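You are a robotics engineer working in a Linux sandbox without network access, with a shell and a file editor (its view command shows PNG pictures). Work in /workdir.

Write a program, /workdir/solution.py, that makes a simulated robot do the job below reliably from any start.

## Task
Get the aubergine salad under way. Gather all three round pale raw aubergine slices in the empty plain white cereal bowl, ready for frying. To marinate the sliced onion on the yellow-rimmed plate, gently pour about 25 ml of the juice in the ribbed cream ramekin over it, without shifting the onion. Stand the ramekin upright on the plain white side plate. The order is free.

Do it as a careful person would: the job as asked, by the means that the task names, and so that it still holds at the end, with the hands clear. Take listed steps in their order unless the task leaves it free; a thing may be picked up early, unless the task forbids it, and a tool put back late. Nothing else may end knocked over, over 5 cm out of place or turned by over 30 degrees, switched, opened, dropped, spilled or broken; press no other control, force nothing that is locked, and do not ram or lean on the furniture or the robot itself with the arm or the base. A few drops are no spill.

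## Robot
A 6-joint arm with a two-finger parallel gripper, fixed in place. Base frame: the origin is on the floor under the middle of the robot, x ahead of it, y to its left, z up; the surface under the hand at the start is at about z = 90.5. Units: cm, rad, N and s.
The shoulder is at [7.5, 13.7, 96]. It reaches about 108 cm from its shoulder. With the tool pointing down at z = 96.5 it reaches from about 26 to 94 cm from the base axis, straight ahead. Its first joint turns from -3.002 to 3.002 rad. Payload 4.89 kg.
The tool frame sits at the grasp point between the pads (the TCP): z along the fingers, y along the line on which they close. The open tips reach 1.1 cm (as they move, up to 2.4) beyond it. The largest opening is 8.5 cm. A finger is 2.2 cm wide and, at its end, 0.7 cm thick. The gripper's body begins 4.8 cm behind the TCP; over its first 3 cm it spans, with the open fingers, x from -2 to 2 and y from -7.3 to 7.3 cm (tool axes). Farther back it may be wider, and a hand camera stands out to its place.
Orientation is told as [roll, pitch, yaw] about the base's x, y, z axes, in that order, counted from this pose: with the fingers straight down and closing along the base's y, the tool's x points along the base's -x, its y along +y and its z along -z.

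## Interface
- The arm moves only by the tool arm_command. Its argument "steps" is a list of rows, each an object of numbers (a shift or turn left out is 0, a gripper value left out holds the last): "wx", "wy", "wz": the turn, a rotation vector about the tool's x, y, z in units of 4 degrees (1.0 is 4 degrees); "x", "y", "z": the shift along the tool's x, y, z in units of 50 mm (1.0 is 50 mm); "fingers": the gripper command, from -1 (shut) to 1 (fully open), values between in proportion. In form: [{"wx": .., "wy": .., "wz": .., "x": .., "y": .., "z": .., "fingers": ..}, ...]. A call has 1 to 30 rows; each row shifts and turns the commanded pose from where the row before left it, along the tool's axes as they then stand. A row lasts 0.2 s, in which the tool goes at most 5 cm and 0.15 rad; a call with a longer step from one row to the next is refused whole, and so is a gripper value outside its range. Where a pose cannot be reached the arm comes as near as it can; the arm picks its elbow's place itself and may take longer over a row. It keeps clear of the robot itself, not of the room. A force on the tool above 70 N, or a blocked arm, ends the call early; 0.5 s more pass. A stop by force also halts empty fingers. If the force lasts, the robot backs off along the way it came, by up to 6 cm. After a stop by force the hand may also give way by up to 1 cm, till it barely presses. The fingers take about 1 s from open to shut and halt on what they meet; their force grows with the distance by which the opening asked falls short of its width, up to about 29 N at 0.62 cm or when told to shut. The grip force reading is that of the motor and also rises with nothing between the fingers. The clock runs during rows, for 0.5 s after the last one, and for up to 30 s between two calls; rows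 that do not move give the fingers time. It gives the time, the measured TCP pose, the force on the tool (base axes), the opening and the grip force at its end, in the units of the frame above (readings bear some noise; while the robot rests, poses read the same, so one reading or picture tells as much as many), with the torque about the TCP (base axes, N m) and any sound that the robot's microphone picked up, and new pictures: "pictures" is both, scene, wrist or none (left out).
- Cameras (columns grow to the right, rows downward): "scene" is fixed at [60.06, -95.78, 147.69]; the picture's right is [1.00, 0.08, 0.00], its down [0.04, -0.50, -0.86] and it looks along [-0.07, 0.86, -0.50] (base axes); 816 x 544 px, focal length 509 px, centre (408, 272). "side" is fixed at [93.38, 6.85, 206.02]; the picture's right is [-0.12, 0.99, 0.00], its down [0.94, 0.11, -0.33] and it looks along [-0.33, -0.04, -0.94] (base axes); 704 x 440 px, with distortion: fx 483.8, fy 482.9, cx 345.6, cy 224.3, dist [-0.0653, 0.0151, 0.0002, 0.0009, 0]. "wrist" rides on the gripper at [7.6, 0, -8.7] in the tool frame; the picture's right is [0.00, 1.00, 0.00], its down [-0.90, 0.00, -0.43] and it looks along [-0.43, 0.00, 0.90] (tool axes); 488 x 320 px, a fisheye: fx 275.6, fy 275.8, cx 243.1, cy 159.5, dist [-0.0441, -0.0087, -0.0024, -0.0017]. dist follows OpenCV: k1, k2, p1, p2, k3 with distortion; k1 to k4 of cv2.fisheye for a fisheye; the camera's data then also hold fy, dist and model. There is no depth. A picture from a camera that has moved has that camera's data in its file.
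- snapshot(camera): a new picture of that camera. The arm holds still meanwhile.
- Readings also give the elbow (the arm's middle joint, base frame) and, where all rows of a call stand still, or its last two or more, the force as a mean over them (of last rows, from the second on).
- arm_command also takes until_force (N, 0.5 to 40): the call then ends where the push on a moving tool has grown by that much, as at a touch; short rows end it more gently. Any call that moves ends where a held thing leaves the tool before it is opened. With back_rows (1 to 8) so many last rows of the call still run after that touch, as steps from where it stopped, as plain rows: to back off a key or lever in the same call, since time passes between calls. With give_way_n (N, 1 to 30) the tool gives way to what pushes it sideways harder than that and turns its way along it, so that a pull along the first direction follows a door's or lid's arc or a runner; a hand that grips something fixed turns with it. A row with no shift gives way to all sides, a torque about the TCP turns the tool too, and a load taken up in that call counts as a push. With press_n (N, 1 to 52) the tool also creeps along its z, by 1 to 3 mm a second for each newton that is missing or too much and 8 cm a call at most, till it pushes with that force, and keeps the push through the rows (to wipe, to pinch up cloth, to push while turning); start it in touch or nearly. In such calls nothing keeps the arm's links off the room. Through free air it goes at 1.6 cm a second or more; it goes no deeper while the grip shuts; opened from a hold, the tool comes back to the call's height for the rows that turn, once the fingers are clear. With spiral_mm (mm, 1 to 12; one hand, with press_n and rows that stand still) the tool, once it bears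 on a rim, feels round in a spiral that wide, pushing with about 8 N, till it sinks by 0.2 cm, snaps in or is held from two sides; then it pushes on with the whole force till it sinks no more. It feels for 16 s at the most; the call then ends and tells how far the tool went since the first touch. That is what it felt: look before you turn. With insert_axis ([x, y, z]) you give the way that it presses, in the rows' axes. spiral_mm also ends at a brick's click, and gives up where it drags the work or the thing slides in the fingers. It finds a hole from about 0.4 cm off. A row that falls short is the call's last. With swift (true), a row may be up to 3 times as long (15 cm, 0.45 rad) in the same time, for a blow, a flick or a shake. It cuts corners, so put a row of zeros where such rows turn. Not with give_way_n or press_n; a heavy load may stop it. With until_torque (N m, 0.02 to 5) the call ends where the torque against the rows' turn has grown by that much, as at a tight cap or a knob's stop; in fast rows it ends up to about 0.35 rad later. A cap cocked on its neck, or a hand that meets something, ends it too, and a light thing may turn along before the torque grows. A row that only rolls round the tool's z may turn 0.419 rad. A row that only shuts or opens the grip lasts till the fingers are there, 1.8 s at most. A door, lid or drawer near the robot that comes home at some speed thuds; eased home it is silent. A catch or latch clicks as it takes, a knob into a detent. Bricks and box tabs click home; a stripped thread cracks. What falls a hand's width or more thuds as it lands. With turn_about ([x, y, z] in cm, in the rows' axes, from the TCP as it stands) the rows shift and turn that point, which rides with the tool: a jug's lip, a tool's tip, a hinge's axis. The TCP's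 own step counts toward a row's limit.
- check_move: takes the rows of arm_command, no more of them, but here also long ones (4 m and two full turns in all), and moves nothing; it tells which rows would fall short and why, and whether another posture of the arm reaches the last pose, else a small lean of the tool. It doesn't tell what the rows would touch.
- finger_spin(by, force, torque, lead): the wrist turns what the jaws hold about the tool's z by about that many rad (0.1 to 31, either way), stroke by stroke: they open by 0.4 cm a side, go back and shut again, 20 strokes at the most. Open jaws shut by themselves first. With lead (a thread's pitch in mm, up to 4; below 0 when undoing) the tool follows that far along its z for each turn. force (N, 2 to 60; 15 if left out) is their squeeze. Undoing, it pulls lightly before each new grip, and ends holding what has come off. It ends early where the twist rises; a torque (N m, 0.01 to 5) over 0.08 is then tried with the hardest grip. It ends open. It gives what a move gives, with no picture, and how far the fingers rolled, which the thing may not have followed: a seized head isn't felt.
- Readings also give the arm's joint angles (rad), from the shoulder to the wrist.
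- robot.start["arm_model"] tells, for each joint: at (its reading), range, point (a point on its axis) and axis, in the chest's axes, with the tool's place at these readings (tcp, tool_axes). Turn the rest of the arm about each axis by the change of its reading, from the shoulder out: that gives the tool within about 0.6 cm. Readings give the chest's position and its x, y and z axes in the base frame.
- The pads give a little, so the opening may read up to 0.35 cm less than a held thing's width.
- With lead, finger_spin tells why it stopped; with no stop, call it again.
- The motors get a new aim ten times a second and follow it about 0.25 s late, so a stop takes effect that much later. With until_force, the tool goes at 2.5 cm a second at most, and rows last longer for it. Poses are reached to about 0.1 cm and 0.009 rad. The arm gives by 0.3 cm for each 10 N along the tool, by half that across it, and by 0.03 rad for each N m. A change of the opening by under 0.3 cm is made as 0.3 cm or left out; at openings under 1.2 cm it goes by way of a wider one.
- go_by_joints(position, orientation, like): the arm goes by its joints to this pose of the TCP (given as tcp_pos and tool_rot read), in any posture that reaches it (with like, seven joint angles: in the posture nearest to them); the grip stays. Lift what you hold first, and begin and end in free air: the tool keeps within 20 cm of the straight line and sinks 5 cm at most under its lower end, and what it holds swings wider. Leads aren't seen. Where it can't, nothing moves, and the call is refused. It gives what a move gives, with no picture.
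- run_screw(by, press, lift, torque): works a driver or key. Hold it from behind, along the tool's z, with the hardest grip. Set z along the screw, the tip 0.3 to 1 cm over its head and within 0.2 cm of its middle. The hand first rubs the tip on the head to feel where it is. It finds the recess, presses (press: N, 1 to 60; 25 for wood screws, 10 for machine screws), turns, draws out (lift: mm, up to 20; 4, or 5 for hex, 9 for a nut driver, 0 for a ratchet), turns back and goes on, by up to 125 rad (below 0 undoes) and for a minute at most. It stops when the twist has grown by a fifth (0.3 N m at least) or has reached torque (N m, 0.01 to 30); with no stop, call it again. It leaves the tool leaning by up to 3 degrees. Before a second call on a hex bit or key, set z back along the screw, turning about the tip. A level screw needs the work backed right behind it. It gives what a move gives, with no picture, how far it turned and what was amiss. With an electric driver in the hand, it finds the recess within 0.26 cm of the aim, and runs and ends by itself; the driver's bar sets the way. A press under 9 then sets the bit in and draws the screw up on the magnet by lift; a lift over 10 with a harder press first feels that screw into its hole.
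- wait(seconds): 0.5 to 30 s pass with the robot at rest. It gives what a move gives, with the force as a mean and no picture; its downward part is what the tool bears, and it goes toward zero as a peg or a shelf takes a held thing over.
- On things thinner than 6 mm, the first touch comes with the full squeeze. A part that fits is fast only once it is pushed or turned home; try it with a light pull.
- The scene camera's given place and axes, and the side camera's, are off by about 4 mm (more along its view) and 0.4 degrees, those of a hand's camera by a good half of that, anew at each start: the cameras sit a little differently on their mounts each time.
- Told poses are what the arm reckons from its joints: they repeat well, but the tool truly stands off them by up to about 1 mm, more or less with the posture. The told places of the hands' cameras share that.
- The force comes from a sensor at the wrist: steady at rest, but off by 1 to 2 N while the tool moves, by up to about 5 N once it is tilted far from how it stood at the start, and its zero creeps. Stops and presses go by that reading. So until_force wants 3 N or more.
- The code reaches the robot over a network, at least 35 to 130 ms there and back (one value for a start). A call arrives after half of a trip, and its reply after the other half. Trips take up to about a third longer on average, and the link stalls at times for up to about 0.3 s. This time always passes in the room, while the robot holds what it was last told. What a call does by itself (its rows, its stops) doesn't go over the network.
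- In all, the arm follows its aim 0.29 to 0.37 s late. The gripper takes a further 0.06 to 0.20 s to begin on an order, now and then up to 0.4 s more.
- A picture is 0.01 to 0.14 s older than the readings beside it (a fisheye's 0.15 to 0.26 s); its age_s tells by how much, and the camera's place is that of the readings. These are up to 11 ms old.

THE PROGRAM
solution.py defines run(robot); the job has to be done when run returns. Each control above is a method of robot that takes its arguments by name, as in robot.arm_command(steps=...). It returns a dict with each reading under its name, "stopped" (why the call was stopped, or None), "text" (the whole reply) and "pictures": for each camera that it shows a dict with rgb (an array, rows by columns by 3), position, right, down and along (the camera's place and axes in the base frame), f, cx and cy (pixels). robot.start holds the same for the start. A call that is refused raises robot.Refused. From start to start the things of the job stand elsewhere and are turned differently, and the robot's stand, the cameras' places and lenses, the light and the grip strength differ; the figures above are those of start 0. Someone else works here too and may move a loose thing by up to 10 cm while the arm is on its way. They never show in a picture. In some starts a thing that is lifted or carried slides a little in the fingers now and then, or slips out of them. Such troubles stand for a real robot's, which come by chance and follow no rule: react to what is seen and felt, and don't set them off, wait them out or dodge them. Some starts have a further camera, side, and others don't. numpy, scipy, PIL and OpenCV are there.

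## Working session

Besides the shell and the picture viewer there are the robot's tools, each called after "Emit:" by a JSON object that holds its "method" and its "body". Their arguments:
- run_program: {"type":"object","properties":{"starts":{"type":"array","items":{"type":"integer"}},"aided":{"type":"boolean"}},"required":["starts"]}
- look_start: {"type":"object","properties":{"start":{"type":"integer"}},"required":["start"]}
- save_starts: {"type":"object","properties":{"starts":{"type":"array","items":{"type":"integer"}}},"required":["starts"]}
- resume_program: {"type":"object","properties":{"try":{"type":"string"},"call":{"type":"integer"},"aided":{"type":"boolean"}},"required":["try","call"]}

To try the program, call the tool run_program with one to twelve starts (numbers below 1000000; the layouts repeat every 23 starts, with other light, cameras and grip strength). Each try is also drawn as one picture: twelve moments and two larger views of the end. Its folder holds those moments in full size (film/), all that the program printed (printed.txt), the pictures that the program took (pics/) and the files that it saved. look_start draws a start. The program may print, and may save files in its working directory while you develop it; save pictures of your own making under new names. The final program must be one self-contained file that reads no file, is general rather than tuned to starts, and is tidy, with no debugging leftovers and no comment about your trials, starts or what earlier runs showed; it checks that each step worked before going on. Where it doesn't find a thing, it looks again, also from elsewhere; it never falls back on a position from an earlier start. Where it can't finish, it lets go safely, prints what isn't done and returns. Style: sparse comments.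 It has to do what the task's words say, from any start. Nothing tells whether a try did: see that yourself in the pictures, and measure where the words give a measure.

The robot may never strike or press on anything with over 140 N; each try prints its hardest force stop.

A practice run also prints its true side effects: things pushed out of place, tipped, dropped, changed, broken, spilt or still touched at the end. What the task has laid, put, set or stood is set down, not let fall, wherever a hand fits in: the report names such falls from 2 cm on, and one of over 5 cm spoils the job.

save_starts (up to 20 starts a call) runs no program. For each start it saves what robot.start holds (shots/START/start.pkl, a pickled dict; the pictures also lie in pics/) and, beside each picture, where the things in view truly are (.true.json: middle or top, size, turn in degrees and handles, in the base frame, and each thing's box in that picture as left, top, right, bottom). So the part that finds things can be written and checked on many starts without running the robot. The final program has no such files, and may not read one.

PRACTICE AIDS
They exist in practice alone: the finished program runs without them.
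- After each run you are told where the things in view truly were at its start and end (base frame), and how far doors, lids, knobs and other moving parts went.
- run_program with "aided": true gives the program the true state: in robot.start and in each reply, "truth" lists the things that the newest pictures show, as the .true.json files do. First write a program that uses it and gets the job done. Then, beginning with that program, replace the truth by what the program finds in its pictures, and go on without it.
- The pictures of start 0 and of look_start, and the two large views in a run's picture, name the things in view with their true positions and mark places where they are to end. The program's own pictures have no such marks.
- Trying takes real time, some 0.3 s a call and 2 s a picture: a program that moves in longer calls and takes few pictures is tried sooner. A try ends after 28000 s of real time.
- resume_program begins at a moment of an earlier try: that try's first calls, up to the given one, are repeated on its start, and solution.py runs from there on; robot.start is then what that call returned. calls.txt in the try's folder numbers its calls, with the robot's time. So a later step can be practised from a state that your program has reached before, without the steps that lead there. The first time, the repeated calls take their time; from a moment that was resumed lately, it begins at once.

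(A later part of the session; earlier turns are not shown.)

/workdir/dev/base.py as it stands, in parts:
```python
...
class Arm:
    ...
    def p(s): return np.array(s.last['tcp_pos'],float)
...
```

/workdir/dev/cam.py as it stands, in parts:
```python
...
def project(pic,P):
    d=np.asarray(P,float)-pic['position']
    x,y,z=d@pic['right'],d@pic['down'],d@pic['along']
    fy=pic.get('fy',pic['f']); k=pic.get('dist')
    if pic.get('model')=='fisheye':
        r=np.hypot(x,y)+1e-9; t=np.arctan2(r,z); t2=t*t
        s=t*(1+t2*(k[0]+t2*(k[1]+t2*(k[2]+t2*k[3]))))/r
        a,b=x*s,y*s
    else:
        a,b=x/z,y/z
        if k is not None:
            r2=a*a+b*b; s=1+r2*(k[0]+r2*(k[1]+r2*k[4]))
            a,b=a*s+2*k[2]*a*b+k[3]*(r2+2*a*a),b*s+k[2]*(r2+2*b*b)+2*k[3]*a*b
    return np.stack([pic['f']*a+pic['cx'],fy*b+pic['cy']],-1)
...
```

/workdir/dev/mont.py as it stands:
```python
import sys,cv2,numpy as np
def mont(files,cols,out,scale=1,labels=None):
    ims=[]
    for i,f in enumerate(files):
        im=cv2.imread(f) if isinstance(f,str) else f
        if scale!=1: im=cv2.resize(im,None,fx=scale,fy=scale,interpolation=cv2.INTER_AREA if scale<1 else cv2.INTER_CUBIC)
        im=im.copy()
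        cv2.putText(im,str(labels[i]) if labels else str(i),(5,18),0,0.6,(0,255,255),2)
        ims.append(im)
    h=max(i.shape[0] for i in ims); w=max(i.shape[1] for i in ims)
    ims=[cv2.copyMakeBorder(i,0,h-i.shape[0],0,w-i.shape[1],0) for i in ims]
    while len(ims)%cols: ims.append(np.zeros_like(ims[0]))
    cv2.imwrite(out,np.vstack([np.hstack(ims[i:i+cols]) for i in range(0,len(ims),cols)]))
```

```bash
cd /workdir; python3 -c "
import sys,pickle; sys.path.insert(0,'dev')
from mont import *
Ls=[pickle.load(open(f'runs/006_start{s}/log.pkl','rb')) for s in range(1,13)]
mont([[l for l in L if l['tag']=='level0'][0]['pic']['rgb'][60:260,143:343,::-1] for L in Ls],6,'dev/a.png',1.5,list(range(1,13)))
mont([l['pic']['rgb'][...,::-1] for s in (0,1,3,10) for l in Ls[s] if l['tag'] in ('survey','onion')],4,'dev/b.png',0.85)
for L in Ls: p=L[1]['pic']; print(p['f'],p['fy'],p['cx'],p['cy'],p['dist'],p['rgb'].shape)
"
```

```text
275.6 275.8 243.1 159.5 [-0.0441 -0.0087 -0.0024 -0.0017] (320, 488, 3)
275.6 275.8 243.1 159.5 [-0.0441 -0.0087 -0.0024 -0.0017] (320, 488, 3)
275.6 275.8 243.1 159.5 [-0.0441 -0.0087 -0.0024 -0.0017] (320, 488, 3)
275.6 275.8 243.1 159.5 [-0.0441 -0.0087 -0.0024 -0.0017] (320, 488, 3)
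275.6 275.8 243.1 159.5 [-0.0441 -0.0087 -0.0024 -0.0017] (320, 488, 3)
275.6 275.8 243.1 159.5 [-0.0441 -0.0087 -0.0024 -0.0017] (320, 488, 3)
275.6 275.8 243.1 159.5 [-0.0441 -0.0087 -0.0024 -0.0017] (320, 488, 3)
275.6 275.8 243.1 159.5 [-0.0441 -0.0087 -0.0024 -0.0017] (320, 488, 3)
275.6 275.8 243.1 159.5 [-0.0441 -0.0087 -0.0024 -0.0017] (320, 488, 3)
275.6 275.8 243.1 159.5 [-0.0441 -0.0087 -0.0024 -0.0017] (320, 488, 3)
275.6 275.8 243.1 159.5 [-0.0441 -0.0087 -0.0024 -0.0017] (320, 488, 3)
275.6 275.8 243.1 159.5 [-0.0441 -0.0087 -0.0024 -0.0017] (320, 488, 3)
```

View /workdir/dev/a.png

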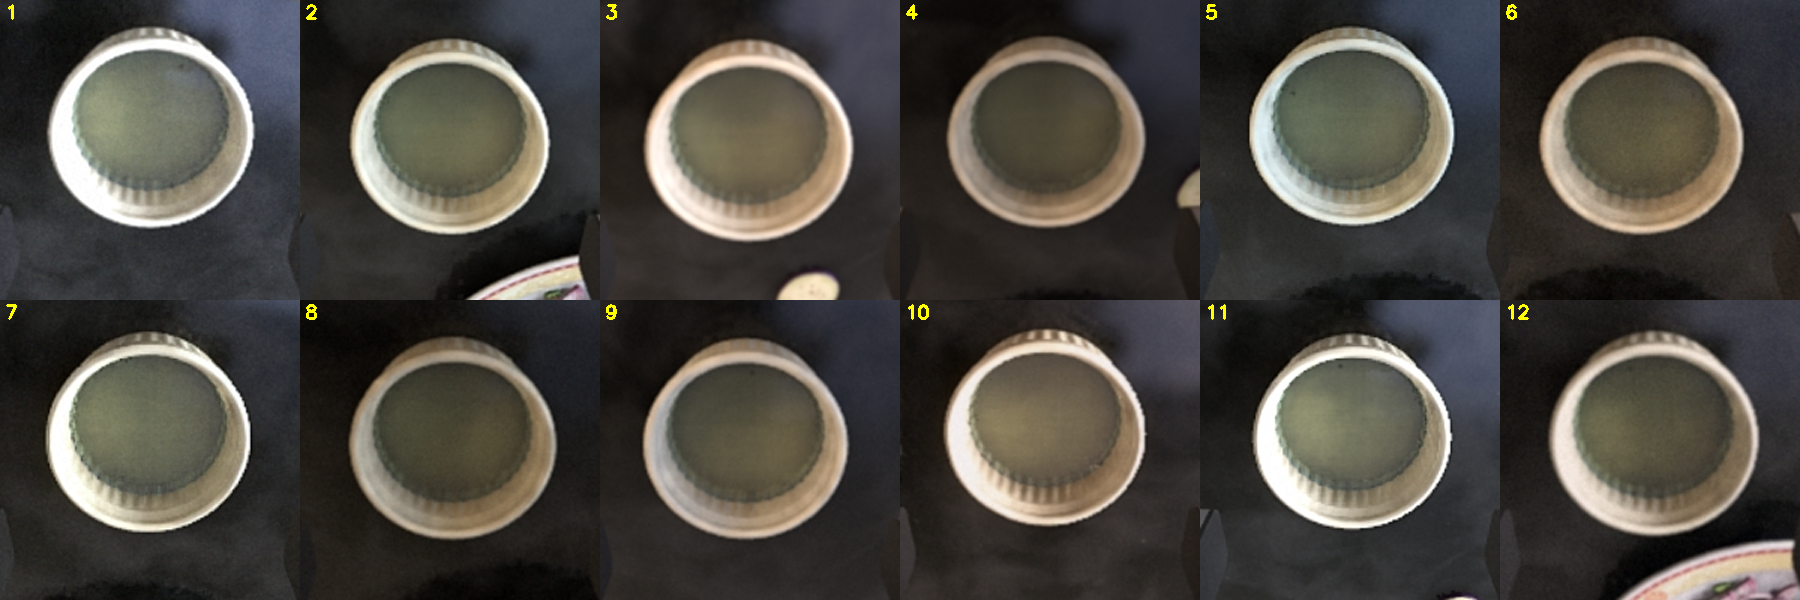

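View /workdir/dev/b.png

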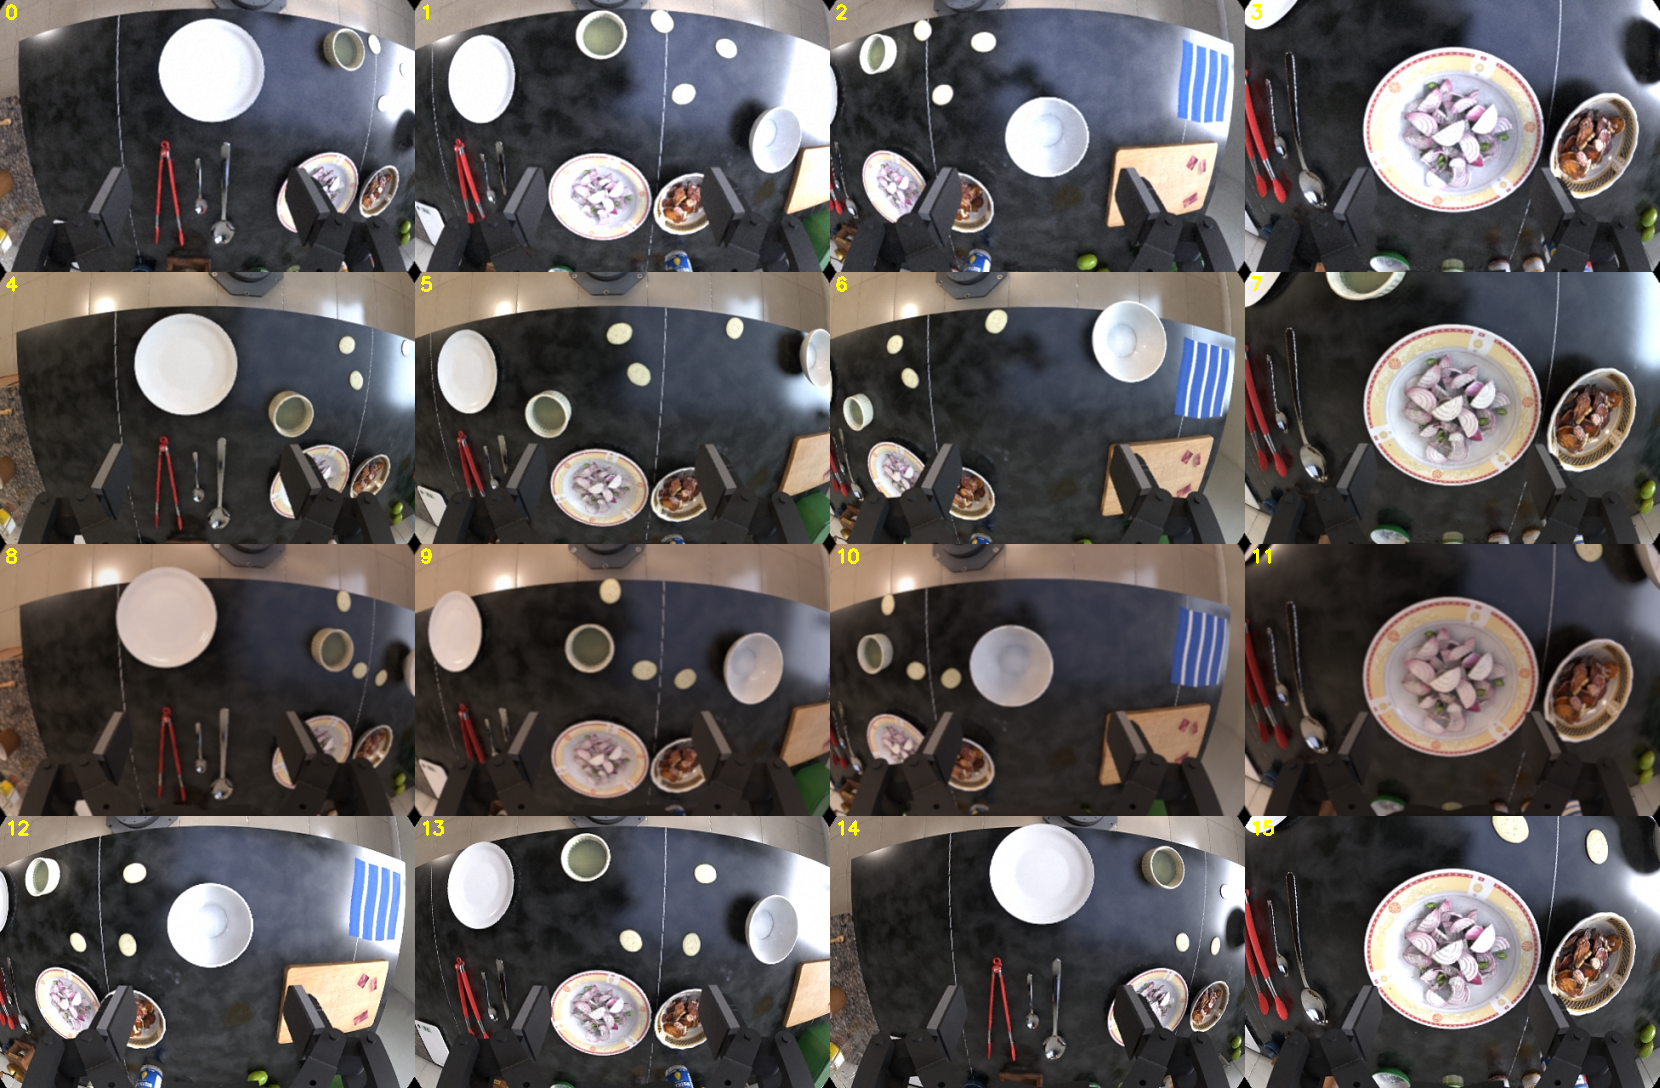

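```bash
cd /workdir; mkdir -p src; cat > src/a_head.py <<'E'
"""Aubergine slices into the bowl, 25 ml of juice over the onion, the ramekin onto the side plate."""
from collections import namedtuple

import cv2
import numpy as np
from scipy.ndimage import gaussian_filter1d, map_coordinates, maximum_filter
from scipy.optimize import least_squares
from scipy.spatial.transform import Rotation

DOWN = np.diag([-1.0, 1.0, -1.0])
UP = np.array([0.0, 0.0, 1.0])
COUNTER = 90.5
AREA = ((25.0, 105.0), (-70.0, 80.0))
OPEN = 8.5

Dish = namedtuple('Dish', 'radius height')
DISHES = {
    'ramekin': Dish(4.47, 4.6),
    'bowl': Dish(7.45, 6.8),
    'side plate': Dish(9.95, 2.0),
    'onion plate': Dish(11.6, 2.6),
    'other dish': Dish(7.9, 4.6),
}
SLICE_AXES = np.array([5.15, 4.13])
SLICE_THICKNESS = 0.6
Slice = namedtuple('Slice', 'xy yaw axes')


class Unfinished(Exception):
    pass


def turn(axis, angle):
    return Rotation.from_rotvec(np.asarray(axis, float) * angle).as_matrix()


def unit(v):
    return v / (np.linalg.norm(v, axis=-1, keepdims=True) + 1e-12)


def at(xy, z):
    return np.array([xy[0], xy[1], z], float)


def gap(a, b):
    return float(np.hypot(a[0] - b[0], a[1] - b[1]))


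def spokes(count):
    angle = np.arange(count) * 2 * np.pi / count
    return np.stack([np.cos(angle), np.sin(angle), np.zeros(count)], -1)


def tip_reach(opening):
    """How far the finger tips stand beyond the TCP; they swing on 5.75 cm links."""
    return np.sqrt(5.75 ** 2 - (3.7 - (OPEN - opening) / 2) ** 2) - 3.3


E
cat > src/b_view.py <<'E'
# ---------------------------------------------------------------- pictures

class View:
    """A wrist picture with its fisheye geometry and the part that the gripper leaves free."""

    def __init__(self, picture, tcp, rot, opening):
        self.picture, self.tcp, self.rot = picture, tcp, rot
        self.eye = np.asarray(picture['position'], float)
        self.axes = np.array([picture['right'], picture['down'], picture['along']], float)
        self.rgb = cv2.GaussianBlur(np.asarray(picture['rgb'], np.float32), (0, 0), 0.7)
        self.grey = self.rgb @ np.float32([0.5, 0.4, 0.1])
        self.free = self._free_pixels(opening)

    def project(self, points):
        pic = self.picture
        x, y, z = np.moveaxis((np.asarray(points, float) - self.eye) @ self.axes.T, -1, 0)
        r = np.hypot(x, y) + 1e-9
        angle = np.minimum(np.arctan2(r, z), 1.3)
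        scale = angle * np.polyval([*pic['dist'][::-1], 1.0], angle ** 2) / r
        return np.stack([pic['f'] * x * scale + pic['cx'], pic['fy'] * y * scale + pic['cy']], -1)

    def _free_pixels(self, opening):
        rows, cols = self.grey.shape
        v, u = np.indices((rows, cols))
        free = (np.hypot(u - cols / 2, v - rows / 2) < 0.54 * cols).astype(np.uint8)
        free[[0, 1, -2, -1]] = free[:, [0, 1, -2, -1]] = 0
        y, tip = opening / 2, tip_reach(opening)
        parts = [(1.15, [(y, tip), (y + 0.75, tip), (y + 0.75, tip - 3.8), (y, tip - 3.8)]),
                 (0.8, [(y + 0.7, tip - 0.3), (y + 1.4, tip - 2.4), (y + 1.4, tip - 4.4), (y, tip - 4.4)]),
                 (1.4, [(y, tip - 3.7), (y + 3.1, tip - 4.3), (y + 3.1, tip - 5.6), (y, tip - 5.6)]),
                 (2.0, [(y + 0.1, tip - 4), (y + 1.4, tip - 4), (2.2, -7.8), (0, -7.8)]),
                 (1.4, [(y + 2, tip - 4.5), (y + 3.2, tip - 4.5), (7, -7.5), (3, -7.5)]),
                 (3.0, [(0, -6.2), (4, -6.2), (4, -8), (0, -8)])]
        for half, outline in parts:
            for side in (-1, 1):
                corners = np.array([(x, side * a, b) for x in (-half, half) for a, b in outline])
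                pixels = self.project(self.tcp + corners @ self.rot.T)
                cv2.fillConvexPoly(free, cv2.convexHull(np.int32(np.round(pixels))), 0)
        return cv2.erode(free, np.ones((3, 3), np.uint8), iterations=6) | (free & self._margin(free))

    @staticmethod
    def _margin(free):
        margin = np.zeros_like(free)
        margin[:free.shape[0] // 2] = 1
        return margin

    def sees(self, pixels):
        return map_coordinates(self.free, [pixels[..., 1], pixels[..., 0]], order=0) > 0

    def colours(self, points):
        """The colours at those of the points that are in sight."""
        pixels = self.project(np.reshape(points, (-1, 3)))
        pixels = np.int32(np.round(pixels[self.sees(pixels)]))
        return self.rgb[pixels[:, 1], pixels[:, 0]]

    def edges(self, points, outward, reach):
        """Near each point, the best step from bright to dark along outward: pixel, normal, height."""
        pixels = self.project(points)
        along = self.project(points + 0.02 * outward[0]) - pixels
        normal = unit(along[:, ::-1] * [1, -1])
        normal *= np.sign(np.sum(normal * (self.project(points + 0.02 * outward[1]) - pixels), 1))[:, None]
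        steps = np.arange(-reach - 2, reach + 2.1, 0.5)
        line = pixels[:, None] + steps[:, None] * normal[:, None]
        profile = map_coordinates(self.grey, [line[..., 1], line[..., 0]], order=1, mode='nearest')
        fall = -gaussian_filter1d(profile, 1.5, axis=1, order=1, mode='nearest') * 2 * self.sees(line)
        best = 3 + np.argmax((fall * (1 - 0.4 * (steps / steps[-1]) ** 2))[:, 3:-3], 1)
        a, b, c = (fall[np.arange(len(best)), best + k] for k in (-1, 0, 1))
        shift = np.clip(0.5 * (a - c) / np.minimum(a - 2 * b + c, -1e-6), -1, 1)
        found = pixels + (steps[best] + 0.5 * shift)[:, None] * normal
        return found, normal, np.where(self.sees(pixels) & (np.minimum(a, c) > 0), b, 0.0)


def ring_peaks(view, z, radius, width, area, cell=0.25, count=6):
    """Middles of bright-on-dark rings in the plane at height z, the best first."""
    xs, ys = (np.arange(low - radius, high + radius, cell) for low, high in area)
    x, y = np.meshgrid(xs, ys, indexing='ij')
    pixels = np.float32(view.project(np.stack([x, y, np.full_like(x, z)], -1)))
    seen = np.float32(view.sees(pixels))
    plan = cv2.GaussianBlur(cv2.remap(view.grey, pixels, None, cv2.INTER_LINEAR), (0, 0), 1.0)
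    gx, gy = np.gradient(plan)
    weight = seen / (np.hypot(gx, gy) + 4.0)
    k = np.arange(-int((radius + 1) / cell), int((radius + 1) / cell) + 1) * cell
    kx, ky = np.meshgrid(k, k, indexing='ij')
    r = np.hypot(kx, ky) + 1e-6
    ring = np.exp(-0.5 * ((r - radius) / width) ** 2)
    ring /= ring.sum()

    def spread(image, kernel):
        return cv2.filter2D(np.float32(image), -1, np.float32(kernel), borderType=cv2.BORDER_CONSTANT)

    score = -spread(gx * weight, ring * kx / r) - spread(gy * weight, ring * ky / r)
    score /= np.maximum(spread(seen, ring), 0.6)
    i, j = np.nonzero((score == maximum_filter(score, int(2.5 / cell))) & (score > 0.2))
    order = np.argsort(-score[i, j])[:count]
    return [np.array([xs[i[n]], ys[j[n]]]) for n in order]


def fit_outline(view, shape, guess, slack, reaches):
    """Fits a level closed curve to edges; gives its values, the share in sight and the share on an edge."""
    values = np.array(guess, float)
    for reach in reaches:
        points = shape(values)
        tangent = unit(np.roll(points, -1, 0) - np.roll(points, 1, 0))
        found, normal, height = view.edges(points, (tangent, np.cross(tangent, UP)), reach)
        good = height > 4
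        if good.sum() < 12:
            return values, 0.0, 0.0

        def misfit(v):
            return np.sum((view.project(shape(v)) - found) * normal, 1)

        values = least_squares(lambda v: np.r_[misfit(v)[good], (v - guess) / slack], values,
                               loss='cauchy', f_scale=max(0.7, reach / 4), max_nfev=20).x
    seen = view.sees(view.project(shape(values)))
    return values, seen.mean(), np.sum(good & (abs(misfit(values)) < 1.3)) / max(seen.sum(), 1)


def around(xy, reach):
    return (xy[0] - reach, xy[0] + reach), (xy[1] - reach, xy[1] + reach)


def ring_colours(view, xy, z, radii):
    return view.colours(at(xy, z) + np.multiply.outer(radii, spokes(48)))
E
cat > dev/data.py <<'E'
import sys,pickle,glob,json,numpy as np
sys.path.insert(0,'/workdir/dev')
from mont import mont
def load_src(parts):
    ns={}
    exec('\n'.join(open(f).read() for p in parts for f in sorted(glob.glob(f'/workdir/src/{p}_*.py'))),ns)
    return ns
from scipy.spatial.transform import Rotation
def mkview(ns,l):
    s=l['state']
    return ns['View'](l['pic'],np.array(s['tcp_pos']),Rotation.from_euler('xyz',s['tool_rot']).as_matrix()@np.diag([-1.,1,-1]),s['gripper_width'])
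def logs(pat):
    return {d:pickle.load(open(d+'/log.pkl','rb')) for d in sorted(glob.glob('/workdir/runs/'+pat),key=lambda d:(d.split('_start')[0],int(d.split('_start')[1])))}
def tr(L,name):
    return [t for t in L[0]['truth'] if t['name']==name]
E
cat > dev/t2.py <<'E'
from data import *
import cv2
ns=load_src('ab')
ims=[]
A=logs('006_start1')['/workdir/runs/006_start1']; B=list(logs('004_start0').values())[0]; C=list(logs('005_start0').values())[0]
for l in [A[4],B[1],B[4],C[2],C[5],C[30]]:
    v=mkview(ns,l); im=(255*(l['pic']['rgb'][...,::-1]/255.)**0.6).astype(np.uint8).copy()
    cs,_=cv2.findContours(v.free,cv2.RETR_LIST,cv2.CHAIN_APPROX_NONE); cv2.drawContours(im,cs,-1,(0,0,255),1); ims.append(im)
mont(ims,3,'/workdir/dev/a.png',1.1)
E
cd dev; python3 t2.py
```

```text
(no output)
```

View /workdir/dev/a.png

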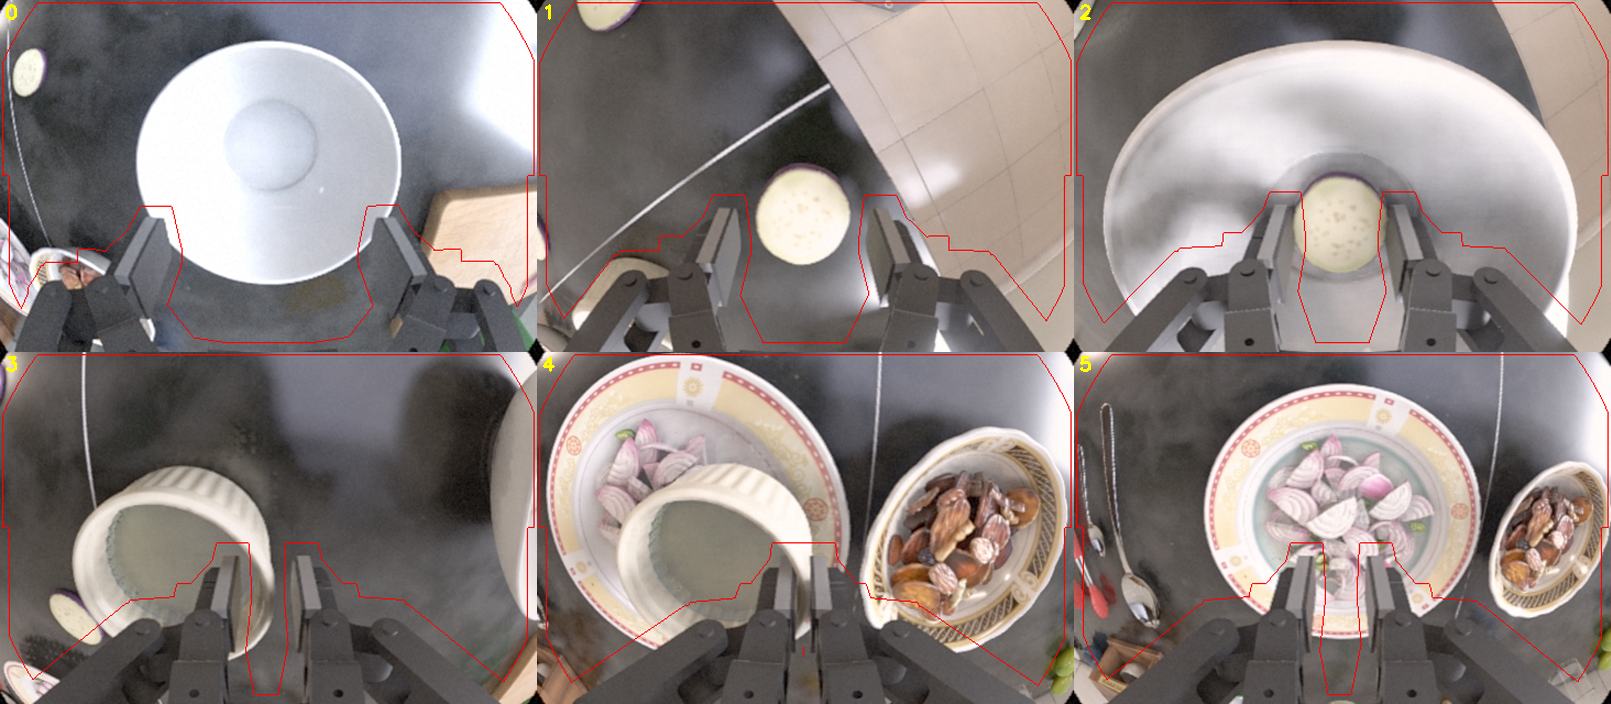

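```bash
cd /workdir; python3 - <<'E'
s=open('src/b_view.py').read()
a=s.index("        rows, cols = self.grey.shape"); b=s.index("    def sees(")
s=s[:a]+'''        y, tip = opening / 2, tip_reach(opening)
        parts = [(1.1, [(y, tip), (y + 0.75, tip), (y + 0.75, tip - 3.8), (y, tip - 3.8)]),
                 (0.7, [(y + 0.7, tip - 0.3), (y + 1.4, tip - 2.4), (y + 1.4, tip - 4.4), (y, tip - 4.4)]),
                 (1.9, [(y + 0.1, tip - 4.3), (y + 1.3, tip - 4.3), (2.2, -7.8), (0, -7.8)]),
                 (1.1, [(y + 1, tip - 4.7), (y + 3.1, tip - 4.8), (7, -7.5), (3, -7.5)]),
                 (3.0, [(0, -6.2), (4, -6.2), (4, -8), (0, -8)])]
        hand = np.zeros(self.grey.shape, np.uint8)
        for half, outline in parts:
            for side in (-1, 1):
                corners = np.array([(x, side * a, b) for x in (-half, half) for a, b in outline])
                pixels = self.project(self.tcp + corners @ self.rot.T)
                cv2.fillConvexPoly(hand, cv2.convexHull(np.int32(np.round(pixels))), 1)
        rows, cols = hand.shape
        v, u = np.indices(hand.shape)
        free = (np.hypot(u - cols / 2, v - rows / 2) < 0.54 * cols) & (u > 1) & (v > 1)
        return np.uint8(free & (u < cols - 2) & (v < rows - 2) & (cv2.dilate(hand, np.ones((11, 11))) == 0))

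'''+s[b:]
open('src/b_view.py','w').write(s)
E
cat > dev/t3.py <<'E'
from data import *
import time
ns=load_src('ab'); globals().update({k:v for k,v in ns.items() if k[0]!='_'})
names={'ramekin':'ramekin','bowl':'cereal bowl','side plate':'side plate','onion plate':'yellow-rimmed plate'}
out=[]
t0=time.time()
for d,L in logs('006_*').items():
    for i,l in enumerate(L):
        v=mkview(ns,l)
        for k,D in DISHES.items():
            if k=='other dish':
                T=np.array(tr(L,'yellow-rimmed plate')[0]['centre'][:2])+[0,19.5]
            else: T=np.array(tr(L,names[k])[0]['centre'][:2])
            z=COUNTER+D.height-0.1
            for xy in ring_peaks(v,z,D.radius,0.3,AREA,count=4):
                shape=lambda p: at(p,z)+p[2]*spokes(90)
                val,seen,on=fit_outline(v,shape,[*xy,D.radius],np.array([3,3,0.05]),(6,3))
                if seen<0.35 or on<0.4: continue
                f=[]
                for a,b in ((0,0.45),(0.5,0.7),(0.78,0.88),(0.92,0.96),(1+0.6/D.radius,1+1.2/D.radius)):
                    c=ring_colours(v,val,z,np.linspace(a,b,5)*D.radius)
                    f.append(np.r_[np.median(c,0),np.percentile(c.mean(1),[15,85])] if len(c)>5 else np.full(5,np.nan))
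                out.append(dict(d=d[-7:],i=i,tag=l['tag'],k=k,err=gap(val,T),dxy=val[:2]-T,r=val[2],seen=seen,on=on,f=np.array(f),xy=val[:2],obl=np.degrees(np.arctan2(gap(val,v.eye),v.eye[2]-z))))
print(time.time()-t0)
pickle.dump(out,open('/workdir/dev/cands.pkl','wb'))
for k in DISHES:
    g=[o for o in out if o['k']==k and o['err']<2]; b=[o for o in out if o['k']==k and o['err']>=2]
    print(k,len(g),len(b),'err',np.percentile([o['err'] for o in g],[50,90,100]).round(2),'on',np.percentile([o['on'] for o in g],[0,5,20,50]).round(2),'r',np.percentile([o['r'] for o in g],[5,50,95]).round(2),'bad on',np.percentile([o['on'] for o in b] or [0],[50,90,100]).round(2), np.median([o['dxy'] for o in g],0))
E
cd dev; python3 t3.py
```

```text
92.4355218410492
ramekin 74 199 err [0.32 0.71 1.87] on [0.61 0.67 0.82 0.92] r [4.43 4.59 4.75] bad on [0.57 0.81 1.06] [-0.11382064 -0.06482781]
bowl 38 202 err [0.32 0.63 0.96] on [0.69 0.77 0.88 0.99] r [7.38 7.57 7.76] bad on [0.89 1.   1.06] [-0.06139604 -0.01689451]
side plate 53 182 err [0.45 0.79 1.34] on [0.81 0.97 0.99 1.  ] r [ 9.86 10.07 10.27] bad on [0.89 1.   1.04] [-0.02094262 -0.23547814]
onion plate 61 107 err [0.41 0.74 1.13] on [0.9  0.94 0.98 1.  ] r [11.49 11.66 11.87] bad on [0.6  1.   1.04] [-0.10617331 -0.15475661]
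other dish 57 188 err [0.61 0.99 1.61] on [0.8  0.84 0.95 0.99] r [7.91 8.22 8.56] bad on [0.78 1.   1.06] [0.06651513 0.33254971]
```

```bash
cd /workdir/dev; cat > t4.py <<'E'
import pickle,numpy as np
np.set_printoptions(linewidth=200,precision=2,suppress=True)
out=pickle.load(open('cands.pkl','rb'))
R={'ramekin':4.57,'bowl':7.55,'side plate':10.05,'onion plate':11.68,'other dish':8.2}
def feat(o):
    f=o['f']; lum=f[:,:3].mean(1)
    top=np.nanmax(f[:4,4])
    sat=(f[:,0]+f[:,1]-2*f[:,2])/2/lum
    red=(f[:,0]-f[:,1])/lum
    return np.r_[o['r'],o['on'],o['seen'],lum[0]/top,lum[1]/top,lum[2]/top,lum[4]/top,f[0,3]/f[0,4],f[1,3]/f[1,4],f[2,3]/f[2,4],sat[2]-sat[1],sat[0],red[0]-red[2],top]
print('              r on seen l0 l1 l2 lout u0 u1 u2 sat21 sat0 red02 top')
for k in R:
    c=[o for o in out if o['k']==k and o['on']>0.6 and abs(o['r']/R[k]-1)<0.06]
    g=np.array([feat(o) for o in c if o['err']<2]); print(k,len(g))
    for q in (0,5,50,95,100): print('  ',q,np.nanpercentile(g,q,axis=0))
    b=[o for o in c if o['err']>=2]
    print('  bad',len(b))
    for o in b[:9]: print('     ',feat(o),o['d'],o['i'],o['xy'])
E
python3 t4.py
```

```text
              r on seen l0 l1 l2 lout u0 u1 u2 sat21 sat0 red02 top
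ramekin 72
   0 [  4.35   0.61   0.38   0.34   0.33   0.45   0.11   0.58   0.37   0.29  -0.16   0.04  -0.16 138.18]
   5 [  4.43   0.67   0.66   0.38   0.38   0.48   0.13   0.78   0.43   0.33  -0.13   0.13  -0.13 157.69]
   50 [  4.58   0.92   1.     0.44   0.44   0.68   0.19   0.89   0.64   0.43   0.     0.26  -0.07 227.1 ]
   95 [  4.72   1.     1.     0.53   0.54   0.83   0.4    0.92   0.82   0.68   0.09   0.33  -0.01 254.08]
   100 [  4.77   1.     1.     0.59   0.64   0.84   0.51   0.96   0.86   0.76   0.12   0.35   0.02 254.47]
  bad 49
      [  4.47   0.91   0.48   0.99   0.95   0.88   0.34   0.97   0.93   0.82   0.    -0.06  -0.01 214.29] _start1 8 [101.74 -52.28]
      [  4.47   0.61   0.54   0.71   0.5    0.42   0.22   0.47   0.53   0.55  -0.1    0.39   0.05 206.  ] _start1 8 [96.32 52.33]
      [  4.45   0.71   0.47   0.73   0.72   0.63   0.24   0.57   0.66   0.47   0.01  -0.07  -0.05 201.33] _start2 3 [ 90.53 -16.05]
      [  4.48   0.65   0.61   0.81   0.63   0.51   0.24   0.38   0.44   0.46  -0.02   0.55  -0.02 152.88] _start2 8 [100.89  50.39]
      [  4.47   0.69   0.43   0.99   0.94   0.84   0.49   0.95   0.85   0.69  -0.     0.05   0.02 212.07] _start3 0 [ 88.59 -51.48]
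      [  4.46   0.71   0.66   0.7    0.6    0.51   0.27   0.3    0.28   0.37   0.01   0.43  -0.01 158.06] _start3 3 [95.15 50.45]
      [  4.47   0.71   0.38   0.99   0.99   0.96   0.55   0.76   0.76   0.6    0.01   0.04  -0.03 254.78] _start3 5 [81.8  15.86]
      [  4.47   0.87   0.51   0.99   0.95   0.86   0.39   0.97   0.91   0.72  -0.     0.1   -0.   207.32] _start3 8 [102.88 -52.55]
      [  4.48   0.73   0.54   0.76   0.54   0.46   0.23   0.57   0.64   0.63  -0.03   0.43  -0.05 190.85] _start3 8 [96.88 52.84]
bowl 38
   0 [  7.25   0.69   0.46   0.67   0.66   0.67   0.13   0.69   0.62   0.63  -0.03  -0.13  -0.08 185.02]
   5 [  7.38   0.77   0.62   0.73   0.75   0.76   0.17   0.74   0.65   0.63  -0.02  -0.11  -0.07 190.38]
   50 [  7.57   0.99   1.     0.83   0.85   0.86   0.26   0.88   0.78   0.74   0.01   0.     0.   241.54]
   95 [  7.76   1.     1.     0.97   0.94   0.97   0.5    0.95   0.88   0.83   0.04   0.12   0.04 254.78]
   100 [  7.85   1.     1.     0.99   0.97   0.98   0.56   0.96   0.9    0.85   0.07   0.15   0.04 254.94]
  bad 76
      [  7.45   0.68   0.46   0.98   0.95   0.92   0.28   0.96   0.96   0.89   0.03   0.15  -0.03 231.73] _start1 0 [74.22 56.37]
      [  7.45   0.71   0.46   0.98   0.95   0.92   0.28   0.96   0.96   0.91   0.03   0.15  -0.03 232.22] _start1 0 [74.18 56.44]
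      [  7.77   0.96   0.93   0.67   0.49   0.51   0.37   0.56   0.49   0.48  -0.09   0.07  -0.02 210.71] _start1 1 [76.1  20.14]
      [  7.92   1.     0.59   0.6    0.5    0.53   0.23   0.47   0.43   0.45  -0.29   0.32   0.24 245.8 ] _start1 2 [76.3  22.26]
      [  7.34   0.97   0.4    0.63   0.42   0.5    0.29   0.53   0.5    0.32  -0.12   0.21   0.04 250.53] _start1 5 [74.74 22.98]
      [  7.64   0.98   0.46   1.     1.     0.96   0.11   0.99   0.99   0.91  -0.06  -0.     0.01 254.64] _start1 6 [ 46.1  -17.38]
      [  7.22   0.97   0.39   1.     0.99   0.93   0.24   0.99   0.98   0.9   -0.07  -0.     0.01 254.64] _start1 7 [ 45.28 -14.6 ]
      [  7.47   0.94   0.8    0.59   0.4    0.44   0.3    0.43   0.47   0.43  -0.11   0.07  -0.06 246.68] _start1 8 [76.6  21.31]
      [  7.52   1.     0.47    nan   0.55   0.7    0.18    nan   0.45   0.4   -0.35    nan    nan 253.56] _start2 0 [81.1  21.01]
side plate 53
   0 [  9.72   0.81   0.36   0.88   0.87   0.8    0.07   0.95   0.83   0.69  -0.07  -0.04  -0.03 193.07]
   5 [  9.86   0.97   0.38   0.9    0.9    0.86   0.1    0.97   0.86   0.72  -0.02  -0.04  -0.03 200.33]
   50 [ 10.07   1.     1.     0.94   0.95   0.92   0.14   0.99   0.93   0.83   0.     0.03  -0.   238.48]
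   95 [ 10.27   1.     1.     1.     1.     0.99   0.2    0.99   0.98   0.92   0.03   0.12   0.01 254.72]
   100 [ 10.39   1.03   1.     1.     1.     1.     0.27   1.     0.99   0.97   0.06   0.13   0.02 254.83]
  bad 35
      [  9.94   0.68   0.41   0.99   0.96   0.92   0.29   0.97   0.96   0.93   0.04   0.14  -0.04 232.49] _start1 0 [77.25 66.39]
      [ 10.08   1.     0.84   0.8    0.82   0.82   0.19   0.73   0.66   0.63   0.01  -0.12  -0.02 254.42] _start1 4 [64.37 41.86]
      [  9.77   0.97   0.4    0.62   0.41   0.5    0.29   0.54   0.5    0.32  -0.06   0.21   0.08 252.08] _start1 5 [82.74 21.75]
      [  9.93   0.63   0.63   1.     0.95   0.87   0.6    0.97   0.9    0.78  -0.06  -0.02   0.05 251.97] _start2 1 [52.48 30.56]
      [ 10.17   0.84   0.42    nan   0.84   0.96   0.23    nan   0.9    0.92   0.17    nan    nan 196.04] _start2 1 [81.79  3.06]
      [  9.95   0.68   0.52   1.     0.99   0.98   0.46   0.99   0.81   0.88   0.     0.06  -0.   203.16] _start2 2 [102.85 -63.58]
      [  9.83   0.99   0.84   0.8    0.81   0.81   0.23   0.8    0.71   0.68  -0.01  -0.04  -0.04 237.87] _start2 4 [50.73 57.  ]
      [  9.95   1.     0.46   0.76   0.49   0.52   0.38   0.84   0.48   0.4   -0.09   0.26  -0.13 202.62] _start2 7 [88.89 27.34]
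      [  9.93   0.71   0.39   0.73   0.5    0.67   0.32   0.72   0.46   0.52  -0.24   0.35   0.21 178.39] _start3 0 [83.68 20.41]
onion plate 61
   0 [ 11.23   0.9    0.36   0.62   0.65   0.84   0.06   0.3    0.22   0.7    0.08  -0.07  -0.08 161.47]
   5 [ 11.49   0.94   0.4    0.67   0.73   0.85   0.14   0.48   0.58   0.74   0.1   -0.05  -0.07 168.74]
   50 [ 11.66   1.     0.72   0.81   0.84   0.89   0.17   0.62   0.69   0.83   0.17   0.03  -0.02 222.68]
   95 [ 11.87   1.     1.     0.9    0.95   0.95   0.21   0.72   0.87   0.89   0.22   0.14   0.05 254.28]
   100 [ 12.01   1.     1.     0.95   0.97   0.99   0.28   0.75   0.93   0.93   0.25   0.15   0.07 254.73]
  bad 22
      [ 11.6    0.84   0.42   0.99   0.98   0.96   0.44   0.88   0.93   0.84   0.    -0.07  -0.01 210.51] _start1 0 [ 98.38 -59.21]
      [ 11.6    0.65   0.54   0.99   0.98   0.95   0.42   0.97   0.97   0.75   0.    -0.06   0.   247.27] _start1 2 [ 98.74 -59.06]
      [ 11.6    0.81   0.47   0.99   0.99   0.98   0.48   0.99   0.97   0.88   0.01   0.05   0.01 227.33] _start2 0 [103.84 -60.34]
      [ 11.6    0.78   0.46   0.99   0.99   0.98   0.38   0.99   0.95   0.88  -0.     0.06   0.   203.66] _start2 2 [103.8  -60.75]
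      [ 11.59   0.72   0.4    0.82   0.61   0.6    0.34   0.89   0.48   0.37  -0.09   0.26  -0.08 190.51] _start2 7 [89.29 24.84]
      [ 11.6    0.62   0.52   0.99   0.99   0.97   0.47   0.99   0.97   0.84  -0.     0.08   0.   213.38] _start3 2 [100.22 -60.44]
      [ 11.59   0.7    0.48   0.62   0.59   0.58   0.3    0.23   0.3    0.43  -0.17   0.44   0.17 150.08] _start4 0 [86.86 22.2 ]
      [ 11.6    0.77   0.43   1.     0.99   0.95   0.46   0.99   0.95   0.87   0.     0.13   0.01 194.72] _start4 2 [103.56 -58.8 ]
      [ 11.59   0.61   0.51   0.6    0.59   0.51   0.24   0.43   0.3    0.27  -0.     0.31   0.02 184.59] _start5 0 [85.11 18.57]
other dish 57
   0 [  7.78   0.8    0.36   0.29   0.3    0.26   0.14   0.19   0.28   0.27  -0.48   0.07  -0.16 127.93]
   5 [  7.91   0.84   0.46   0.38   0.37   0.41   0.18   0.35   0.31   0.31  -0.32   0.15  -0.09 144.52]
   50 [  8.22   0.99   0.6    0.57   0.46   0.45   0.28   0.47   0.42   0.41  -0.1    0.37   0.09 196.23]
   95 [  8.56   1.     1.     0.74   0.59   0.55   0.43   0.65   0.5    0.57   0.04   0.57   0.31 243.19]
   100 [  8.61   1.     1.     0.79   0.68   0.7    0.57   0.8    0.55   0.6    0.14   0.62   0.38 253.31]
  bad 63
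      [  8.12   0.95   0.68   0.78   0.77   0.83   0.41   0.96   0.9    0.79  -0.01  -0.11   0.02 252.23] _start1 0 [63.   44.95]
      [  7.9    0.68   0.46   0.98   0.95   0.92   0.28   0.96   0.96   0.87   0.03   0.15  -0.03 231.69] _start1 0 [76.32 60.29]
      [  7.9    0.73   0.46   0.98   0.96   0.92   0.29   0.96   0.96   0.9    0.03   0.15  -0.03 231.73] _start1 0 [76.27 60.37]
      [  7.9    0.67   0.57   0.99   0.97   0.94   0.46   0.98   0.72   0.82   0.01  -0.06  -0.   209.48] _start1 0 [ 92.35 -59.36]
      [  8.08   0.79   1.     0.91   0.91   0.93   0.5    0.93   0.85   0.84   0.02  -0.13  -0.   254.53] _start1 2 [62.56 43.94]
      [  7.99   1.     1.     0.98   0.94   0.96   0.27   0.88   0.78   0.75   0.04  -0.02  -0.   254.57] _start1 3 [62.48 41.88]
      [  8.57   1.     0.39   0.99   1.     0.97   0.29   0.99   0.99   0.94  -0.04  -0.     0.02 254.75] _start1 7 [ 47.22 -19.01]
      [  7.75   0.77   0.63   0.86   0.85   0.91   0.56   0.94   0.86   0.83  -0.01   0.03   0.01 242.92] _start2 2 [48.5  58.81]
      [  7.91   0.62   0.62   1.     0.98   0.97   0.48   0.99   0.76   0.86   0.01   0.06  -0.   203.71] _start2 2 [ 98.27 -60.83]
```

```bash
cd /workdir; python3 - <<'E'
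s=open('src/b_view.py').read()
a=s.index("    def sees(")
s=s[:a]+'''    def without(self, points):
        """The same view with a held thing, given by points of its hull, blanked out."""
        other = copy.copy(self)
        other.free = self.free.copy()
        hull = cv2.convexHull(np.int32(np.round(self.project(points))))
        cv2.fillConvexPoly(other.free, hull, 0)
        cv2.polylines(other.free, [hull], True, 0, 9)
        return other

'''+s[a:]
s=s.replace("return values, seen.mean(), np.sum(good & (abs(misfit(values)) < 1.3)) / max(seen.sum(), 1)","return values, seen.mean(), np.sum(seen & good & (abs(misfit(values)) < 1.3)) / max(seen.sum(), 1)")
s=s.replace("    return view.colours(at(xy, z) + np.multiply.outer(radii, spokes(48)))\n","    return view.colours(at(xy, z) + np.multiply.outer(radii, spokes(48)))\n")
open('src/b_view.py','w').write(s)
s=open('src/a_head.py').read()
s=s.replace("from collections","import copy\nfrom collections").replace("Dish(7.9, 4.6)","Dish(8.1, 4.6)")
open('src/a_head.py','w').write(s)
E
cat > src/c_find.py <<'E'


def yellowness(colours):
    red, green, blue = np.median(colours, 0)
    return (red + green - 2 * blue) / 2 / max((red + green + blue) / 3, 1.0)


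def looks_like(view, kind, xy):
    """Tells the dishes apart by the brightness, evenness and colour of their middle, flank and brim."""
    radius, height = DISHES[kind]
    middle, flank, brim, rim = (ring_colours(view, xy, COUNTER + height, np.linspace(a, b, 5) * radius)
                                for a, b in ((0, 0.45), (0.5, 0.7), (0.78, 0.88), (0.92, 0.96)))
    if min(len(flank), len(brim), len(rim)) < 20:
        return False
    white = max(np.percentile(part.mean(1), 85) for part in (flank, brim, rim))

    def light(part):
        return np.median(part.mean(1)) / white

    def even(part):
        low, high = np.percentile(part.mean(1), [15, 85])
        return low / max(high, 1.0)

    yellow_brim = yellowness(brim) - yellowness(flank) > 0.07
    if kind == 'ramekin':
        if len(middle) < 20:
            return False
        red, green, _ = np.median(middle, 0)
        return light(middle) < 0.68 and even(middle) > 0.5 and red < 1.17 * green
    if kind == 'bowl':
        return min(light(flank), light(brim)) > 0.6 and even(flank) > 0.5 and abs(yellowness(flank)) < 0.3
    if kind == 'side plate':
        return light(flank) > 0.72 and even(flank) > 0.6 and not yellow_brim and abs(yellowness(flank)) < 0.3
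    if kind == 'onion plate':
        return light(brim) > 0.65 and yellow_brim
    return light(flank) < 0.62 and even(flank) < 0.6


def find_dish(view, kind, area=AREA, in_sight=0.7):
    """The middle of that dish's rim and how well it shows, or None."""
    radius, height = DISHES[kind]
    z = COUNTER + height - 0.1
    best = None
    for xy in ring_peaks(view, z, radius, 0.3, area, count=4):
        values, seen, sharp = fit_outline(view, lambda v: at(v, z) + v[2] * spokes(90), [*xy, radius],
                                          np.array([3, 3, 0.1]), (6, 3))
        distance = np.linalg.norm(at(values, z) - view.eye)
        misfit = abs(values[2] - radius - 0.002 * distance) / (0.1 + 0.03 * radius)
        if seen < in_sight or sharp < (0.65 if kind == 'ramekin' else 0.8) or misfit > 1:
            continue
        quality = seen * sharp * (1 - 0.3 * misfit) * ((view.eye[2] - z) / distance) ** 2
        if looks_like(view, kind, values) and (best is None or quality > best[1]):
            best = values[:2], quality
    return best


def oval(values, z, count=48):
    angle = np.arange(count) * 2 * np.pi / count
    radius = values[2] + values[3] * np.cos(2 * angle) + values[4] * np.sin(2 * angle)
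    return at(values, z) + radius[:, None] * spokes(count)


def find_slices(view, area=AREA, z=COUNTER + SLICE_THICKNESS, in_sight=0.8):
    """Pale, even, sharply edged ovals of a slice's size."""
    radius = SLICE_AXES.sum() / 4
    found = []
    for xy in ring_peaks(view, z, radius, 0.3, area, count=14):
        inside = ring_colours(view, xy, z, np.linspace(0.2, 1.4, 4))
        outside = ring_colours(view, xy, z, [3.2, 3.5])
        if len(inside) < 60 or len(outside) < 25:
            continue
        low, high = np.percentile(inside.mean(1), [10, 90])
        if low < 0.75 * high or np.median(outside.mean(1)) > 0.72 * low or not -0.08 < yellowness(inside) < 0.5:
            continue
        distance = np.linalg.norm(at(xy, z) - view.eye)
        values, seen, sharp = fit_outline(view, lambda v: oval(v, z), [*xy, radius, 0, 0],
                                          np.array([2, 2, 0.5, 0.5, 0.5]), (max(4, round(190 / distance)), 3))
        stretch = np.hypot(values[3], values[4])
        if seen < in_sight or sharp < 0.8 or abs(values[2] - radius) > 0.3 or not 0.08 < stretch < 0.5:
            continue
        blur = 0.012 * distance
        inner, outer = (view.colours(oval(values + [0, 0, step, 0, 0], z)).mean(1) for step in (-blur, blur))
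        if min(len(inner), len(outer)) < 12 or np.median(inner) - np.median(outer) < 0.6 * (low - np.median(outside)):
            continue
        if all(gap(values, other.xy) > 2 for other in found):
            found.append(Slice(values[:2], np.arctan2(values[4], values[3]) / 2,
                               2 * (values[2] + np.array([stretch, -stretch]))))
    return found
E
cat > dev/t5.py <<'E'
from data import *
import time
np.set_printoptions(linewidth=200,precision=2,suppress=True)
ns=load_src('abc'); globals().update({k:v for k,v in ns.items() if k[0]!='_'})
names={'ramekin':'ramekin','bowl':'cereal bowl','side plate':'side plate','onion plate':'yellow-rimmed plate'}
t0=time.time(); E=[]
for d,L in logs(sys.argv[1]).items():
    cnt={k:0 for k in DISHES}; sc=[0,0,0]; close=[]
    S=tr(L,'raw aubergine slice')
    for i,l in enumerate(L):
        v=mkview(ns,l)
        for k,D in DISHES.items():
            if k=='other dish':
                T=np.array(tr(L,'yellow-rimmed plate')[0]['centre'][:2])+[0,19.5]
            else: T=np.array(tr(L,names[k])[0]['centre'][:2])
            if l['tag'] in ('start','survey'):
                r=find_dish(v,k)
                if r and gap(r[0],T)>1.5: print('  FALSE',d[-7:],i,k,r,T)
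                elif r: cnt[k]+=1
            elif (l['tag'],k) in (('bowl','bowl'),('side','side plate'),('level0','ramekin'),('pre','ramekin'),('onion','onion plate')):
                r=find_dish(v,k,around(T,13),0.4)
                close.append((l['tag'],None if r is None else round(gap(r[0],T),2)))
        for s in find_slices(v):
            j=np.argmin([gap(s.xy,t['centre']) for t in S]); e=gap(s.xy,S[j]['centre'])
            if e>1.5: print('  FALSE slice',d[-7:],i,l['tag'],s)
            else:
                if l['tag'] in ('start','survey'): sc[j]+=1
                if l['tag']=='slice' and j==0: close.append(('slice',round(e,2)))
                E.append([l['tag']=='slice' and j==0,e,(np.degrees(s.yaw)-S[j]['yaw']+90)%180-90,*s.axes])
    print(d[-7:],list(cnt.values()),sc,close)
E=np.array(E)
for m in (0,1): print(np.percentile(E[E[:,0]==m][:,1:],[0,5,50,95,100],axis=0).T)
print(time.time()-t0)
E
cd dev; python3 t5.py '006_*'
```

```text
_start1 [3, 1, 3, 2, 1] [3, 3, 3] [('bowl', 0.12), ('slice', 0.17), ('level0', 0.08), ('pre', 0.15), ('onion', 0.11)]
_start2 [4, 1, 3, 2, 0] [4, 4, 3] [('bowl', 0.1), ('slice', 0.26), ('level0', 0.2), ('pre', 0.18), ('onion', 0.27)]
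  FALSE slice _start3 3 survey Slice(xy=array([84.21, 25.69]), yaw=np.float64(-1.2707350851122834), axes=array([5.05, 3.11]))
_start3 [4, 3, 2, 1, 1] [3, 3, 4] [('side', 0.5), ('slice', 0.25), ('level0', 0.36), ('pre', 0.46), ('onion', 0.56)]
  FALSE slice _start4 0 start Slice(xy=array([62.01, 20.24]), yaw=np.float64(-1.0425389418476145), axes=array([4.77, 4.01]))
  FALSE slice _start4 2 survey Slice(xy=array([ 40.71, -17.08]), yaw=np.float64(1.5393530037134926), axes=array([5.39, 3.58]))
  FALSE slice _start4 3 survey Slice(xy=array([40.74, 11.22]), yaw=np.float64(1.5095973630229504), axes=array([5.31, 3.51]))
_start4 [4, 2, 3, 1, 0] [4, 4, 3] [('bowl', 0.1), ('slice', 0.31), ('level0', 0.22), ('pre', 0.07), ('onion', 0.23)]
_start5 [4, 1, 2, 1, 2] [4, 4, 4] [('side', 0.45), ('slice', 0.35), ('level0', 0.41), ('pre', 0.42), ('onion', 0.25)]
  FALSE slice _start6 3 survey Slice(xy=array([40.49, 11.  ]), yaw=np.float64(1.5488108952947166), axes=array([5.03, 3.43]))
_start6 [4, 3, 3, 2, 1] [4, 4, 4] [('bowl', 0.39), ('slice', 0.42), ('level0', 0.39), ('pre', 0.4), ('onion', 0.46)]
_start7 [3, 1, 3, 1, 2] [4, 4, 3] [('side', 0.27), ('slice', 0.23), ('level0', 0.17), ('pre', 0.25), ('onion', 0.15)]
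  FALSE slice _start8 3 survey Slice(xy=array([ 90.24, -33.79]), yaw=np.float64(0.02437423301748843), axes=array([4.82, 3.36]))
_start8 [4, 3, 3, 2, 0] [3, 4, 4] [('bowl', 0.23), ('slice', 0.06), ('level0', 0.15), ('pre', 0.3), ('onion', 0.28)]
_start9 [4, 2, 3, 1, 1] [4, 4, 3] [('bowl', 0.36), ('slice', 0.26), ('level0', 0.36), ('pre', 0.47), ('onion', 0.38)]
start10 [3, 1, 3, 3, 2] [4, 4, 4] [('bowl', 0.2), ('slice', 0.29), ('level0', 0.22), ('pre', 0.14), ('onion', 0.04)]
start11 [4, 2, 2, 1, 2] [3, 4, 3] [('side', 0.25), ('slice', 0.09), ('level0', 0.16), ('pre', 0.4), ('onion', 0.46)]
start12 [1, 3, 2, 1, 1] [4, 3, 4] [('side', 0.03), ('slice', 0.31), ('level0', 0.19), ('pre', 0.11), ('onion', 0.4)]
[[  0.04   0.14   0.38   0.83   1.33]
 [-10.48  -6.86  -3.36   0.41   5.57]
 [  4.6    4.79   4.96   5.13   5.21]
 [  3.69   3.87   4.     4.15   4.32]]
[[ 0.06  0.08  0.26  0.38  0.42]
 [-7.39 -7.19 -5.5  -4.6  -4.52]
 [ 4.84  4.86  5.01  5.09  5.09]
 [ 3.9   3.91  4.02  4.11  4.11]]
65.4295825958252
```

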